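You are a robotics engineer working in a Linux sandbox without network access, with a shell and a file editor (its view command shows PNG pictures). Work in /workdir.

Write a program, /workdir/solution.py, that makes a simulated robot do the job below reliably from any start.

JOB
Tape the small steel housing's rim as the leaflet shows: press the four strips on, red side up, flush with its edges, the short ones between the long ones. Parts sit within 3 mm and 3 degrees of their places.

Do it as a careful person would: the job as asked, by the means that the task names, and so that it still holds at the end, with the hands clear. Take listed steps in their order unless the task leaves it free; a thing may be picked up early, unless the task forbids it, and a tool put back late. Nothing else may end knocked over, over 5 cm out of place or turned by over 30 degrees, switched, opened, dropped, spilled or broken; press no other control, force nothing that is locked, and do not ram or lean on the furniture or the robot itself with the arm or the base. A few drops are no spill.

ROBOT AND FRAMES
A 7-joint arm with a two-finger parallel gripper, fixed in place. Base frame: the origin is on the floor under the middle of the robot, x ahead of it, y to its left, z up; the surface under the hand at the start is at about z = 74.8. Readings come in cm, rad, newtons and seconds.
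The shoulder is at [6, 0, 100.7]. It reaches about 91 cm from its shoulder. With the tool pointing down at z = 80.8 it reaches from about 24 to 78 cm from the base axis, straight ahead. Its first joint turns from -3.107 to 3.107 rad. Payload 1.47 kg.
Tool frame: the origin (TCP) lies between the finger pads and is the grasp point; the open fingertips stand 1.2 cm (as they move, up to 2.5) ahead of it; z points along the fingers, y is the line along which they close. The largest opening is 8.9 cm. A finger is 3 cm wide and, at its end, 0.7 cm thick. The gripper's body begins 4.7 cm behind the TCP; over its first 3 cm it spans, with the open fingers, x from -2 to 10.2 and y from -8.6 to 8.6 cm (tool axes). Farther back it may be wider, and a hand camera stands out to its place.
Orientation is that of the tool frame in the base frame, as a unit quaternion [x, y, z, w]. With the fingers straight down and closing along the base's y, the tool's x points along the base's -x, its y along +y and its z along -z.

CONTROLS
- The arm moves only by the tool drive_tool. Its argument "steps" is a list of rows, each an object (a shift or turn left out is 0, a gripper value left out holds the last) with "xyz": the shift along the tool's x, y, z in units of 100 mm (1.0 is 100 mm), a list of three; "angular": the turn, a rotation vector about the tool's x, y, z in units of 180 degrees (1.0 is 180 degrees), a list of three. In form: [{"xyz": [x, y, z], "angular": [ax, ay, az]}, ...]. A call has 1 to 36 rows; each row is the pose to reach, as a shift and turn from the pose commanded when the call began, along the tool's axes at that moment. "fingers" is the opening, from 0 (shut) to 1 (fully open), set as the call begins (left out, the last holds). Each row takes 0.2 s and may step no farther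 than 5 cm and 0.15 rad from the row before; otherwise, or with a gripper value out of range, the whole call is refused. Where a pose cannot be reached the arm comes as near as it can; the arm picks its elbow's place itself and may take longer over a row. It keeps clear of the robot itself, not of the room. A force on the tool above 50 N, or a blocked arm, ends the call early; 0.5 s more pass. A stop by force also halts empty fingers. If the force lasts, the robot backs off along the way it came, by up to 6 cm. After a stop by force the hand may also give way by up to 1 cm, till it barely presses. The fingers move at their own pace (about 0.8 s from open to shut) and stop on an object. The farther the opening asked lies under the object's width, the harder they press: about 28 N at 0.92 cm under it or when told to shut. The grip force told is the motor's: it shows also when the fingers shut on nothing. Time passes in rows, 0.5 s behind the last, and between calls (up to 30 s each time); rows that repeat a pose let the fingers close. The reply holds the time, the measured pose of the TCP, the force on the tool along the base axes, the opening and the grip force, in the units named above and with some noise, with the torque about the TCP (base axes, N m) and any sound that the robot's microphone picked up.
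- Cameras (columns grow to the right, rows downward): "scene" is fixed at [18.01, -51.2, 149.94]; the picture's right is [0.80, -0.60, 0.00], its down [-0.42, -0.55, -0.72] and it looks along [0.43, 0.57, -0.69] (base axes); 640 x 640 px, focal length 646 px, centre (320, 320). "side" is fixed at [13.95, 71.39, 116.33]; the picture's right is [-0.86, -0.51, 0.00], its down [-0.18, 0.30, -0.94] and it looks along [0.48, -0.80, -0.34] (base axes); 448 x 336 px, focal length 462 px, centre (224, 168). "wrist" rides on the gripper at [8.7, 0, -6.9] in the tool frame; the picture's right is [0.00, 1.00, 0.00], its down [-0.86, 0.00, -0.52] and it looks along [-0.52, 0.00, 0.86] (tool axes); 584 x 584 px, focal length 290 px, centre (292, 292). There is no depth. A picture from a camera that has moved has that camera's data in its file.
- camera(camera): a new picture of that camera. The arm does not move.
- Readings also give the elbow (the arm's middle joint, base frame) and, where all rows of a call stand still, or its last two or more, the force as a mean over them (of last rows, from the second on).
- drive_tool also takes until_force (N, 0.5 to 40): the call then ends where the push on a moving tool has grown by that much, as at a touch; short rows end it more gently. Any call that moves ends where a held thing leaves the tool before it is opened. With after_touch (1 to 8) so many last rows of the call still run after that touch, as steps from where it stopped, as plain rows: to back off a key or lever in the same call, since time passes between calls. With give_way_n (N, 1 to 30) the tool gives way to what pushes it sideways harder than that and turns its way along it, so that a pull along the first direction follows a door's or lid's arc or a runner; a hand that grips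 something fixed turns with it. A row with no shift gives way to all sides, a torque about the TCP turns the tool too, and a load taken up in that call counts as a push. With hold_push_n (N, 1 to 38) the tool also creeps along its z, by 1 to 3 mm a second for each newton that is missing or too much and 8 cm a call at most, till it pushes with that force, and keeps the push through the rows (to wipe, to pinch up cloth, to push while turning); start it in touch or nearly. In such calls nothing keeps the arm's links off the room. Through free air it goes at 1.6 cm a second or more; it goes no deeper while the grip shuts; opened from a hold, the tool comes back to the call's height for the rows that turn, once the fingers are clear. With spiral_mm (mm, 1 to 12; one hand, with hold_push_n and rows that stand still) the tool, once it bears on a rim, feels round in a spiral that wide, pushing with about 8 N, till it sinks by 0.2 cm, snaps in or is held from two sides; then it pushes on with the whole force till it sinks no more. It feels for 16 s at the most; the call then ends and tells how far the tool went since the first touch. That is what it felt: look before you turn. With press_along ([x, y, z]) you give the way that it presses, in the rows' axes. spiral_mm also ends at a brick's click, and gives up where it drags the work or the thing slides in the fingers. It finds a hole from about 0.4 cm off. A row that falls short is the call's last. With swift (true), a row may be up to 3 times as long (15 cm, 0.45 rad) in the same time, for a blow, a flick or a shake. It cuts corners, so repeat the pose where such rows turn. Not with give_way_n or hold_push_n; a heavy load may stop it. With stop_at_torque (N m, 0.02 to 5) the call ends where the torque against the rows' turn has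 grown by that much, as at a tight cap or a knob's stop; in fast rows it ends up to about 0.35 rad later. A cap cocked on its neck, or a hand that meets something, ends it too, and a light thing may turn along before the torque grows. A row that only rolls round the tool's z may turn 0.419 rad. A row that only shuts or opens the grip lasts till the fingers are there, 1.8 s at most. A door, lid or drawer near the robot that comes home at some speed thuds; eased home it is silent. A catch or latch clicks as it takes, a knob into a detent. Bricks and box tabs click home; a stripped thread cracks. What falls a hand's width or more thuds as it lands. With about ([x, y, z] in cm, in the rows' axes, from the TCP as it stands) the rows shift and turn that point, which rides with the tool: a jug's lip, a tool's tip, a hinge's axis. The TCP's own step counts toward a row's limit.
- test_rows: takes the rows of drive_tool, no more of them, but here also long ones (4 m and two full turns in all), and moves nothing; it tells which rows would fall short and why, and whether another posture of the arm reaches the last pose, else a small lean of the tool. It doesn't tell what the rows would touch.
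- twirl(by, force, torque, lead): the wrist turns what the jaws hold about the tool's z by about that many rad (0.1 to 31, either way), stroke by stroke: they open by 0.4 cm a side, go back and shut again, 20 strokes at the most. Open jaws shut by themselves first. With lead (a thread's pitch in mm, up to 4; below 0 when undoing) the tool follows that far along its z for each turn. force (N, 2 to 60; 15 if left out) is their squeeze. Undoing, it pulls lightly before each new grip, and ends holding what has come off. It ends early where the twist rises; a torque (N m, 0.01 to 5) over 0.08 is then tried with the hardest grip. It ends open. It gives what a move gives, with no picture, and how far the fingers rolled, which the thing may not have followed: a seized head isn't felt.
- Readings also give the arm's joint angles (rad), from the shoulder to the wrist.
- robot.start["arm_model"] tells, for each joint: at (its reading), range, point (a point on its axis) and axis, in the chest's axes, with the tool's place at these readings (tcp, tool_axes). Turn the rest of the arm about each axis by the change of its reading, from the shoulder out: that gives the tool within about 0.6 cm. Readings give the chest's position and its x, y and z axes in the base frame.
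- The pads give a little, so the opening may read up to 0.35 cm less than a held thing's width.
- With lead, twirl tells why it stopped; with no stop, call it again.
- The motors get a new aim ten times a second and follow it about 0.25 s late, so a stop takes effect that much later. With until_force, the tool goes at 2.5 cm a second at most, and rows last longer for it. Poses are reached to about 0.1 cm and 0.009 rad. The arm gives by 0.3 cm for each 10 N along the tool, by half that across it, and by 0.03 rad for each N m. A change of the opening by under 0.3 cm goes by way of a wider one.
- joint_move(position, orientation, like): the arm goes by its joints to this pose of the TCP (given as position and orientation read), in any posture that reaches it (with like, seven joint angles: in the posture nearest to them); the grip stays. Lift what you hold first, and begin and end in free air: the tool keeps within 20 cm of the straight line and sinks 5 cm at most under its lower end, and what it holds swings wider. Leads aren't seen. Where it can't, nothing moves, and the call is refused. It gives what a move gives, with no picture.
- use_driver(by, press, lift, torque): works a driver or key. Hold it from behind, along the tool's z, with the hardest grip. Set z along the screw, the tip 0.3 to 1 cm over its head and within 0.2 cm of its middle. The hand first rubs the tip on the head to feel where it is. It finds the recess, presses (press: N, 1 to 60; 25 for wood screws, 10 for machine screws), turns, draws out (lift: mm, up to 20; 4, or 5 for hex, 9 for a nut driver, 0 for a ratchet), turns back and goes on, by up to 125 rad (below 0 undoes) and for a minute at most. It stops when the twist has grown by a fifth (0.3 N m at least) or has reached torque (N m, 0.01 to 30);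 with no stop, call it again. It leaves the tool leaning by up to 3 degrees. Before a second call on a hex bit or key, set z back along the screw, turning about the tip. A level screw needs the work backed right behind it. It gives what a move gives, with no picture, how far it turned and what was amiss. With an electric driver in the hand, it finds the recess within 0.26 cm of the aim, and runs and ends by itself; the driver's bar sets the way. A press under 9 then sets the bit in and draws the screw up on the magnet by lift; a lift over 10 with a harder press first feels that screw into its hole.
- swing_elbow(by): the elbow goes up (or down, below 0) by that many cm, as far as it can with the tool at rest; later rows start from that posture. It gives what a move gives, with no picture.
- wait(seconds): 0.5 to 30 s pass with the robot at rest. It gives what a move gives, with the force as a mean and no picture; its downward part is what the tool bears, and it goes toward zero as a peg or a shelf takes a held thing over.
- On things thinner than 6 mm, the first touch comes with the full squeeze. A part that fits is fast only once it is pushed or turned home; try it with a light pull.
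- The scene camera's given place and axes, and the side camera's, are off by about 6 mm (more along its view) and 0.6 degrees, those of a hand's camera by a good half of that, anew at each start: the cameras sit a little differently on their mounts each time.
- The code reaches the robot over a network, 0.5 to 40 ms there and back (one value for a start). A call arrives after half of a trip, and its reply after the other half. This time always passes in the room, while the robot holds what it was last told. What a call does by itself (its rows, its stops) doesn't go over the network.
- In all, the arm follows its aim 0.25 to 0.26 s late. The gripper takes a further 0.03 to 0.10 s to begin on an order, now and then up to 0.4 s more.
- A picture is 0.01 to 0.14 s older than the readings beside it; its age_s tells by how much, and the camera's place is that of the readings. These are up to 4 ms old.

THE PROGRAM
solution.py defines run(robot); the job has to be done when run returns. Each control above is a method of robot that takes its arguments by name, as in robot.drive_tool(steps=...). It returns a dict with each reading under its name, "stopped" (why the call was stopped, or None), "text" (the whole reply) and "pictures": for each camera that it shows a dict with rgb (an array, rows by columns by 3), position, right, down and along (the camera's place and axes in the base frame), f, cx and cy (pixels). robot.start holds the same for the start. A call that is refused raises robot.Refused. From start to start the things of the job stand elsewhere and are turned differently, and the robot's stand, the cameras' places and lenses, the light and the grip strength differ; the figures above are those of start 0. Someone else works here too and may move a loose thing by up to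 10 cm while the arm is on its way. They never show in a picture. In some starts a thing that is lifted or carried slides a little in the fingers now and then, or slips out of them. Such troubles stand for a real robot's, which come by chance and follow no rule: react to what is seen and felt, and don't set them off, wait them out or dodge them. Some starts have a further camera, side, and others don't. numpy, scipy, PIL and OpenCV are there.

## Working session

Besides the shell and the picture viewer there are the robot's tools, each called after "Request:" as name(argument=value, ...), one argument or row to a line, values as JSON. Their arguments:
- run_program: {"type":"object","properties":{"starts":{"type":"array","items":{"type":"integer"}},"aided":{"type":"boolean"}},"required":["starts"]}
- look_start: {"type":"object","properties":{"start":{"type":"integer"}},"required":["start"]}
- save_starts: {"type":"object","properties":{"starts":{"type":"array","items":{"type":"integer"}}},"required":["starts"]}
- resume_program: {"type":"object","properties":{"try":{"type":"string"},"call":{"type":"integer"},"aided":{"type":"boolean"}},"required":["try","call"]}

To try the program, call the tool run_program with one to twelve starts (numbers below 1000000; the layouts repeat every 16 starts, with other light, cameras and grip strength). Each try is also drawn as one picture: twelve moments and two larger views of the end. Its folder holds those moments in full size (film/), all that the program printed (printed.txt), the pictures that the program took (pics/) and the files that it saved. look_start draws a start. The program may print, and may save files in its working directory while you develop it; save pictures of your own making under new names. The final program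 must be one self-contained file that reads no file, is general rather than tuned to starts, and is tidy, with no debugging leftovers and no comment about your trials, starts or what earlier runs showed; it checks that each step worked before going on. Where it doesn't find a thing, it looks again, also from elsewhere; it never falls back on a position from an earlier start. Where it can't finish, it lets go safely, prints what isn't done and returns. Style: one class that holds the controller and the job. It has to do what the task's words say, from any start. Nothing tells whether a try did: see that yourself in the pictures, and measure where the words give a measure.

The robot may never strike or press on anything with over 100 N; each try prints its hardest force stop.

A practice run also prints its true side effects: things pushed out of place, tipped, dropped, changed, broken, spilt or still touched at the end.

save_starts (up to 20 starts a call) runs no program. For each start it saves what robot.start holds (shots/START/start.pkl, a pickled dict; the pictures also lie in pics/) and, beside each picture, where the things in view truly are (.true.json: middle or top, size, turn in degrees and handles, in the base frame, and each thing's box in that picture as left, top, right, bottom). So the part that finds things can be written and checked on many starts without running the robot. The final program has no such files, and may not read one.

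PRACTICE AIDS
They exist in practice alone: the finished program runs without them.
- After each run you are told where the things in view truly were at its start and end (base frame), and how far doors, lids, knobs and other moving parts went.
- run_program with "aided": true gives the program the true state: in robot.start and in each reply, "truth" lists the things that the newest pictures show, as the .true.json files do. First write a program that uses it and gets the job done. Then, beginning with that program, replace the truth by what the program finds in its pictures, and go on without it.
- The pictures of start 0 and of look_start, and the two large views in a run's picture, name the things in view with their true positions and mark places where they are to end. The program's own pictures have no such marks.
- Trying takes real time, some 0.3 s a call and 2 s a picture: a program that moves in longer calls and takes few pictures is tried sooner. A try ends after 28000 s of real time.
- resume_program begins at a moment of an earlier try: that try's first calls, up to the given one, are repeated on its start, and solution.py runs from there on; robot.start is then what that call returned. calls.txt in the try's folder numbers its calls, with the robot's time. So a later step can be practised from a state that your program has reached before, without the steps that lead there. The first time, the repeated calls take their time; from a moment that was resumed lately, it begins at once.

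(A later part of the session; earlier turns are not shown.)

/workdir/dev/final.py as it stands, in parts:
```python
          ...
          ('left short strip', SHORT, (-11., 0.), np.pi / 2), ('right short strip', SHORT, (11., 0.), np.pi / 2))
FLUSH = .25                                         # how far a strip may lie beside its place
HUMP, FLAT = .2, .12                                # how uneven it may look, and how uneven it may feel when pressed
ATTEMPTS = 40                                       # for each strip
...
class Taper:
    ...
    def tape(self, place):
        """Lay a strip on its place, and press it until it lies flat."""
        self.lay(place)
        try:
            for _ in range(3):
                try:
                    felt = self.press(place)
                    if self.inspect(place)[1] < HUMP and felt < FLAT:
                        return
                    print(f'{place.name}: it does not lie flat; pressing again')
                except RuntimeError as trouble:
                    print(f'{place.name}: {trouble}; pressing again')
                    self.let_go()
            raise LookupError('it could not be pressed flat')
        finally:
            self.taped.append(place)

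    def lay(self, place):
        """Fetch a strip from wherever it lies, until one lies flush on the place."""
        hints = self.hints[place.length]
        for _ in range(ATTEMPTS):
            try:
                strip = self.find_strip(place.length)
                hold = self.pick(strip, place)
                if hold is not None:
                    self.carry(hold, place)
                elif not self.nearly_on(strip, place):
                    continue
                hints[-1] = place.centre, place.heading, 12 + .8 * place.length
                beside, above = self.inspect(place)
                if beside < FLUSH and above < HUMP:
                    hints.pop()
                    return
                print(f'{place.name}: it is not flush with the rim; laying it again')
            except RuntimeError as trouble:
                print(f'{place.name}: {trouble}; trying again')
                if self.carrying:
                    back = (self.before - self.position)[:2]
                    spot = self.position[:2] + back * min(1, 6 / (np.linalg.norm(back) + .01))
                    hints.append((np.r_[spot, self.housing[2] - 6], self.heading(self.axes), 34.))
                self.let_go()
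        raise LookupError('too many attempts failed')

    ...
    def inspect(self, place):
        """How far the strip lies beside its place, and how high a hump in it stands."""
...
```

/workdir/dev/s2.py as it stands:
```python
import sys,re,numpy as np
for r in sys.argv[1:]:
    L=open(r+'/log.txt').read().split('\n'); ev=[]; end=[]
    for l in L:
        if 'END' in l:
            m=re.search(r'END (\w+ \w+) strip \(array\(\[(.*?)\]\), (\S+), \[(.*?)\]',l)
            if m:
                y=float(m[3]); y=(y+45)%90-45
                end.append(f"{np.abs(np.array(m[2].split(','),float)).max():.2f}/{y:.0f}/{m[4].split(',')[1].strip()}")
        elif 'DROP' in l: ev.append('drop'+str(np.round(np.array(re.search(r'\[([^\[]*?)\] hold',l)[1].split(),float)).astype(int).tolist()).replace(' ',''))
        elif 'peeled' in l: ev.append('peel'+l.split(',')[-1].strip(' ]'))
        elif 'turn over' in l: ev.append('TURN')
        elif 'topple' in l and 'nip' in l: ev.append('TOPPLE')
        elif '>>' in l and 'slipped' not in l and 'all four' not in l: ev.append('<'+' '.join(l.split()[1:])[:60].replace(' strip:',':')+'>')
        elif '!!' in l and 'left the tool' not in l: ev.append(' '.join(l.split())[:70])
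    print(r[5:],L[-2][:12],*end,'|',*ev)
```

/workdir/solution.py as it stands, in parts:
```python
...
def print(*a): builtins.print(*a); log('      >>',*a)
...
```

Request:
run_program(
  starts=[129,137,140,141,142,143,144,145,146,147,148,149],
  aided=true,
)

```text
start 129: the program ran to its end; ended at 417 s after 299 calls; force stops 0; side effects: none; picture: runs/094_start129/film.png
truly, at the start (base frame, cm): long foam tape strip middle [63.9, 20.1, 77.7], turned -90.0 degrees; long foam tape strip middle [69.9, 18.5, 77.7], turned -90.0 degrees; short foam tape strip middle [63.8, -32.5, 78.1], turned -91.0 degrees; short foam tape strip middle [69.8, -32.9, 78.1], turned -88.0 degrees
truly, at the end (base frame, cm): long foam tape strip middle [55.3, -9.7, 82.3], turned -90.0 degrees; long foam tape strip middle [69.4, -9.8, 82.3], turned -90.0 degrees; short foam tape strip middle [62.4, 1.2, 82.3], turned 180.0 degrees; short foam tape strip middle [62.3, -20.7, 82.3], turned 0.0 degrees; small steel housing middle [62.3, -9.7, 78.7], turned -90.0 degrees; taping leaflet middle [89.9, -4.7, 87.3], turned -97.0 degrees
all four strips are on

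start 137: the program ran to its end; ended at 407 s after 300 calls; force stops 0; side effects: none; picture: runs/094_start137/film.png
truly, at the start (base frame, cm): long foam tape strip middle [63.9, 15.1, 77.7], turned -90.0 degrees; long foam tape strip middle [69.9, 13.5, 77.7], turned -90.0 degrees; short foam tape strip middle [63.8, -37.5, 78.1], turned -91.0 degrees; short foam tape strip middle [69.8, -37.9, 78.1], turned -88.0 degrees; small steel housing middle [62.3, -14.7, 78.7], turned -90.0 degrees
truly, at the end (base frame, cm): long foam tape strip middle [55.3, -14.6, 82.3], turned -90.0 degrees; long foam tape strip middle [69.4, -14.6, 82.3], turned -90.0 degrees; short foam tape strip middle [62.4, -3.6, 82.3], turned -180.0 degrees; short foam tape strip middle [62.4, -25.7, 82.3], turned 0.0 degrees; small steel housing middle [62.4, -14.7, 78.7], turned -90.0 degrees; taping leaflet middle [88.2, -12.0, 87.3], turned -101.0 degrees
all four strips are on

start 140: the program ran to its end; ended at 417 s after 306 calls; force stops 0; side effects: none; picture: runs/094_start140/film.png
truly, at the start (base frame, cm): long foam tape strip middle [58.9, 20.1, 77.7], turned -90.0 degrees; long foam tape strip middle [64.9, 18.5, 77.7], turned -90.0 degrees; short foam tape strip middle [58.8, -32.5, 78.1], turned -91.0 degrees; short foam tape strip middle [64.8, -32.9, 78.1], turned -89.0 degrees
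truly, at the end (base frame, cm): long foam tape strip middle [50.3, -9.7, 82.3], turned -90.0 degrees; long foam tape strip middle [64.3, -9.7, 82.3], turned -90.0 degrees; short foam tape strip middle [57.3, 1.3, 82.3], turned 180.0 degrees; short foam tape strip middle [57.5, -20.8, 82.3], turned 0.0 degrees; small steel housing middle [57.3, -9.7, 78.7], turned -90.0 degrees; taping leaflet middle [87.0, -19.2, 87.3], turned -90.0 degrees
all four strips are on

start 141: the program ran to its end; ended at 404 s after 293 calls; force stops 0; side effects: none; picture: runs/094_start141/film.png
truly, at the start (base frame, cm): long foam tape strip middle [58.9, 30.1, 77.7], turned -90.0 degrees; long foam tape strip middle [64.9, 28.5, 77.7], turned -90.0 degrees; short foam tape strip middle [58.8, -22.5, 78.1], turned -91.0 degrees; short foam tape strip middle [64.8, -22.9, 78.1], turned -88.0 degrees; small steel housing middle [57.3, 0.3, 78.7], turned -90.0 degrees
truly, at the end (base frame, cm): long foam tape strip middle [50.4, 0.3, 82.3], turned -90.0 degrees; long foam tape strip middle [64.4, 0.2, 82.3], turned -90.0 degrees; short foam tape strip middle [57.4, 11.2, 82.3], turned -180.0 degrees; short foam tape strip middle [57.4, -10.7, 82.3], turned 0.0 degrees; small steel housing middle [57.4, 0.2, 78.7], turned -90.0 degrees; taping leaflet middle [85.5, 7.8, 87.3], turned -99.0 degrees
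all four strips are on

start 142: the program ran to its end; ended at 415 s after 294 calls; force stops 0; side effects: none; picture: runs/094_start142/film.png
truly, at the start (base frame, cm): long foam tape strip middle [63.9, 30.1, 77.7], turned -90.0 degrees; long foam tape strip middle [69.9, 28.5, 77.7], turned -90.0 degrees; short foam tape strip middle [63.8, -22.5, 78.1], turned -91.0 degrees; short foam tape strip middle [69.8, -22.9, 78.1], turned -88.0 degrees; small steel housing middle [62.3, 0.3, 78.7], turned -90.0 degrees
truly, at the end (base frame, cm): long foam tape strip middle [55.4, 0.3, 82.3], turned -90.0 degrees; long foam tape strip middle [69.3, 0.4, 82.3], turned -89.0 degrees; short foam tape strip middle [62.4, 11.3, 82.3], turned 180.0 degrees; short foam tape strip middle [62.4, -10.7, 82.3], turned 0.0 degrees; small steel housing middle [62.4, 0.3, 78.7], turned -90.0 degrees; taping leaflet middle [84.8, -6.9, 87.3], turned -89.0 degrees
all four strips are on

start 143: the program ran to its end; ended at 939 s after 535 calls; force stops 0; side effects: none; picture: runs/094_start143/film.png
truly, at the start (base frame, cm): long foam tape strip middle [58.9, 30.1, 77.7], turned -90.0 degrees; long foam tape strip middle [64.9, 28.5, 77.7], turned -90.0 degrees; short foam tape strip middle [58.8, -22.5, 78.1], turned -91.0 degrees; short foam tape strip middle [64.8, -22.9, 78.1], turned -89.0 degrees; small steel housing middle [57.3, 0.3, 78.7], turned -90.0 degrees
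truly, at the end (base frame, cm): long foam tape strip middle [50.3, 0.1, 82.3], turned -90.0 degrees; long foam tape strip middle [64.3, 0.3, 82.3], turned -90.0 degrees; short foam tape strip middle [57.2, 11.3, 82.3], turned -179.0 degrees; short foam tape strip middle [57.4, -10.5, 82.3], turned -180.0 degrees; small steel housing middle [57.3, 0.3, 78.7], turned -90.0 degrees; taping leaflet middle [89.6, -9.4, 87.3], turned -91.0 degrees
near long strip: the strip slipped out of the fingers; trying again
near long strip: the strip slipped out of the fingers; trying again
near long strip: the strip slipped out of the fingers; trying again
left short strip: the strip slipped out of the fingers; trying again
left short strip: the strip slipped out of the fingers; trying again
left short strip: the strip slipped out of the fingers; trying again
all four strips are on

start 144: the program ran to its end; ended at 402 s after 297 calls; force stops 0; side effects: none; picture: runs/094_start144/film.png
truly, at the start (base frame, cm): long foam tape strip middle [58.9, 25.1, 77.7], turned -90.0 degrees; long foam tape strip middle [64.9, 23.5, 77.7], turned -90.0 degrees; short foam tape strip middle [58.8, -27.5, 78.1], turned -91.0 degrees; short foam tape strip middle [64.8, -27.9, 78.1], turned -88.0 degrees; small steel housing middle [57.3, -4.7, 78.7], turned -90.0 degrees
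truly, at the end (base frame, cm): long foam tape strip middle [50.4, -4.6, 82.3], turned -90.0 degrees; long foam tape strip middle [64.5, -4.6, 82.3], turned -91.0 degrees; short foam tape strip middle [57.5, 6.4, 82.3], turned 179.0 degrees; short foam tape strip middle [57.5, -15.6, 82.3], turned 1.0 degrees; small steel housing middle [57.4, -4.6, 78.7], turned -90.0 degrees; taping leaflet middle [88.0, -10.5, 87.3], turned -93.0 degrees
all four strips are on

start 145: the program ran to its end; ended at 416 s after 299 calls; force stops 0; side effects: none; picture: runs/094_start145/film.png
truly, at the start (base frame, cm): long foam tape strip middle [63.9, 20.1, 77.7], turned -90.0 degrees; long foam tape strip middle [69.9, 18.5, 77.7], turned -90.0 degrees; short foam tape strip middle [63.8, -32.5, 78.1], turned -91.0 degrees; short foam tape strip middle [69.8, -32.9, 78.1], turned -88.0 degrees; small steel housing middle [62.3, -9.7, 78.7], turned -90.0 degrees
truly, at the end (base frame, cm): long foam tape strip middle [55.4, -9.8, 82.3], turned -90.0 degrees; long foam tape strip middle [69.5, -9.6, 82.3], turned -90.0 degrees; short foam tape strip middle [62.4, 1.4, 82.3], turned 180.0 degrees; short foam tape strip middle [62.3, -20.7, 82.3], turned 0.0 degrees; small steel housing middle [62.4, -9.7, 78.7], turned -90.0 degrees; taping leaflet middle [89.9, -4.7, 87.3], turned -97.0 degrees
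all four strips are on

start 146: the program ran to its end; ended at 522 s after 351 calls; force stops 0; side effects: none; picture: runs/094_start146/film.png
truly, at the start (base frame, cm): long foam tape strip middle [63.9, 20.1, 77.7], turned -90.0 degrees; long foam tape strip middle [69.9, 18.5, 77.7], turned -90.0 degrees; short foam tape strip middle [63.8, -32.5, 78.1], turned -91.0 degrees; short foam tape strip middle [69.8, -32.9, 78.1], turned -89.0 degrees
truly, at the end (base frame, cm): long foam tape strip middle [55.3, -9.9, 82.3], turned -90.0 degrees; long foam tape strip middle [69.4, -9.6, 82.3], turned -90.0 degrees; short foam tape strip middle [62.1, 1.2, 82.3], turned -180.0 degrees; short foam tape strip middle [62.4, -20.7, 82.3], turned 1.0 degrees; small steel housing middle [62.3, -9.7, 78.7], turned -90.0 degrees; taping leaflet middle [89.7, -11.2, 87.3], turned -87.0 degrees
near long strip: it is not flush with the rim; laying it again
near long strip: the strip slipped out of the fingers; trying again
all four strips are on

start 147: the program ran to its end; ended at 421 s after 305 calls; force stops 0; side effects: none; picture: runs/094_start147/film.png
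truly, at the start (base frame, cm): long foam tape strip middle [63.9, 20.1, 77.7], turned -90.0 degrees; long foam tape strip middle [69.9, 18.5, 77.7], turned -90.0 degrees; short foam tape strip middle [63.8, -32.5, 78.1], turned -91.0 degrees; short foam tape strip middle [69.8, -32.9, 78.1], turned -88.0 degrees; small steel housing middle [62.3, -9.7, 78.7], turned -90.0 degrees
truly, at the end (base frame, cm): long foam tape strip middle [55.4, -9.8, 82.3], turned -90.0 degrees; long foam tape strip middle [69.4, -9.6, 82.3], turned -90.0 degrees; short foam tape strip middle [62.4, 1.2, 82.3], turned 180.0 degrees; short foam tape strip middle [62.3, -20.7, 82.3], turned 0.0 degrees; small steel housing middle [62.4, -9.8, 78.7], turned -90.0 degrees; taping leaflet middle [87.4, 0.1, 87.3], turned -86.0 degrees
all four strips are on

start 148: the program ran to its end; ended at 453 s after 321 calls; force stops 0; side effects: none; picture: runs/094_start148/film.png
truly, at the start (base frame, cm): long foam tape strip middle [58.9, 30.1, 77.7], turned -90.0 degrees; long foam tape strip middle [64.9, 28.5, 77.7], turned -90.0 degrees; short foam tape strip middle [58.8, -22.5, 78.1], turned -91.0 degrees; short foam tape strip middle [64.8, -22.9, 78.1], turned -88.0 degrees; small steel housing middle [57.3, 0.3, 78.7], turned -90.0 degrees
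truly, at the end (base frame, cm): long foam tape strip middle [50.4, 0.5, 82.3], turned -90.0 degrees; long foam tape strip middle [64.4, 0.3, 82.3], turned -90.0 degrees; short foam tape strip middle [57.5, 11.3, 82.3], turned -180.0 degrees; short foam tape strip middle [57.5, -10.7, 82.3], turned 180.0 degrees; small steel housing middle [57.4, 0.4, 78.7], turned -90.0 degrees; taping leaflet middle [83.4, 0.2, 87.3], turned -90.0 degrees
left short strip: the strip slipped out of the fingers; trying again
all four strips are on

start 149: the program ran to its end; ended at 418 s after 296 calls; force stops 0; side effects: none; picture: runs/094_start149/film.png
truly, at the start (base frame, cm): long foam tape strip middle [63.9, 20.1, 77.7], turned -90.0 degrees; long foam tape strip middle [69.9, 18.5, 77.7], turned -90.0 degrees; short foam tape strip middle [63.8, -32.5, 78.1], turned -91.0 degrees; short foam tape strip middle [69.8, -32.9, 78.1], turned -88.0 degrees
truly, at the end (base frame, cm): long foam tape strip middle [55.3, -9.7, 82.3], turned -90.0 degrees; long foam tape strip middle [69.4, -9.7, 82.3], turned -89.0 degrees; short foam tape strip middle [62.1, 1.3, 82.3], turned -179.0 degrees; short foam tape strip middle [62.3, -20.7, 82.3], turned 1.0 degrees; small steel housing middle [62.3, -9.7, 78.7], turned -89.0 degrees; taping leaflet middle [87.3, -18.8, 87.3], turned -82.0 degrees
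all four strips are on
```

```bash
cd /workdir && python dev/s2.py runs/094_* | cut -c1-700
```

```text
094_start129 [299 417s] E 0.04/0/82.4 0.10/0/82.4 0.10/0/82.4 0.06/0/82.4 |
094_start137 [300 407s] E 0.10/0/82.4 0.12/0/82.4 0.10/0/82.4 0.03/0/82.4 |
094_start140 [306 417s] E 0.04/0/82.4 0.04/0/82.4 0.06/0/82.4 0.14/0/82.4 |
094_start141 [293 404s] E 0.10/0/82.4 0.00/0/82.4 0.01/0/82.4 0.10/0/82.4 |
094_start142 [294 415s] E 0.02/0/82.4 0.10/1/82.4 0.04/0/82.4 0.04/0/82.4 |
094_start143 [535 939s] E 0.14/0/82.4 0.06/0/82.4 0.00/1/82.4 0.20/0/82.4 | drop[-32,-18,15] drop[-24,-15,0] peel76.2 drop[-32,-15,9] peel75.6 drop[-2,-18,5] TURN drop[3,-20,6] TURN peel74.3 peel78.4 drop[-5,-18,10] peel78.4
094_start144 [297 402s] E 0.00/0/82.4 0.10/-1/82.4 0.11/-1/82.4 0.09/1/82.4 |
094_start145 [299 416s] E 0.11/0/82.4 0.11/0/82.4 0.10/0/82.4 0.09/0/82.4 |
094_start146 [351 522s] E 0.14/0/82.4 0.10/0/82.4 0.10/0/82.4 0.00/1/82.4 | <near long: it is not flush with the rim; laying it aga> drop[10,-7,4] peel82.5
094_start147 [305 421s] E 0.01/0/82.4 0.19/0/82.4 0.02/0/82.4 0.12/0/82.4 |
094_start148 [321 453s] E 0.11/0/82.4 0.11/0/82.4 0.12/0/82.4 0.10/0/82.4 | drop[-8,-18,5] peel78.6
094_start149 [296 418s] E 0.07/0/82.4 0.10/1/82.4 0.10/1/82.4 0.10/1/82.4 |
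```

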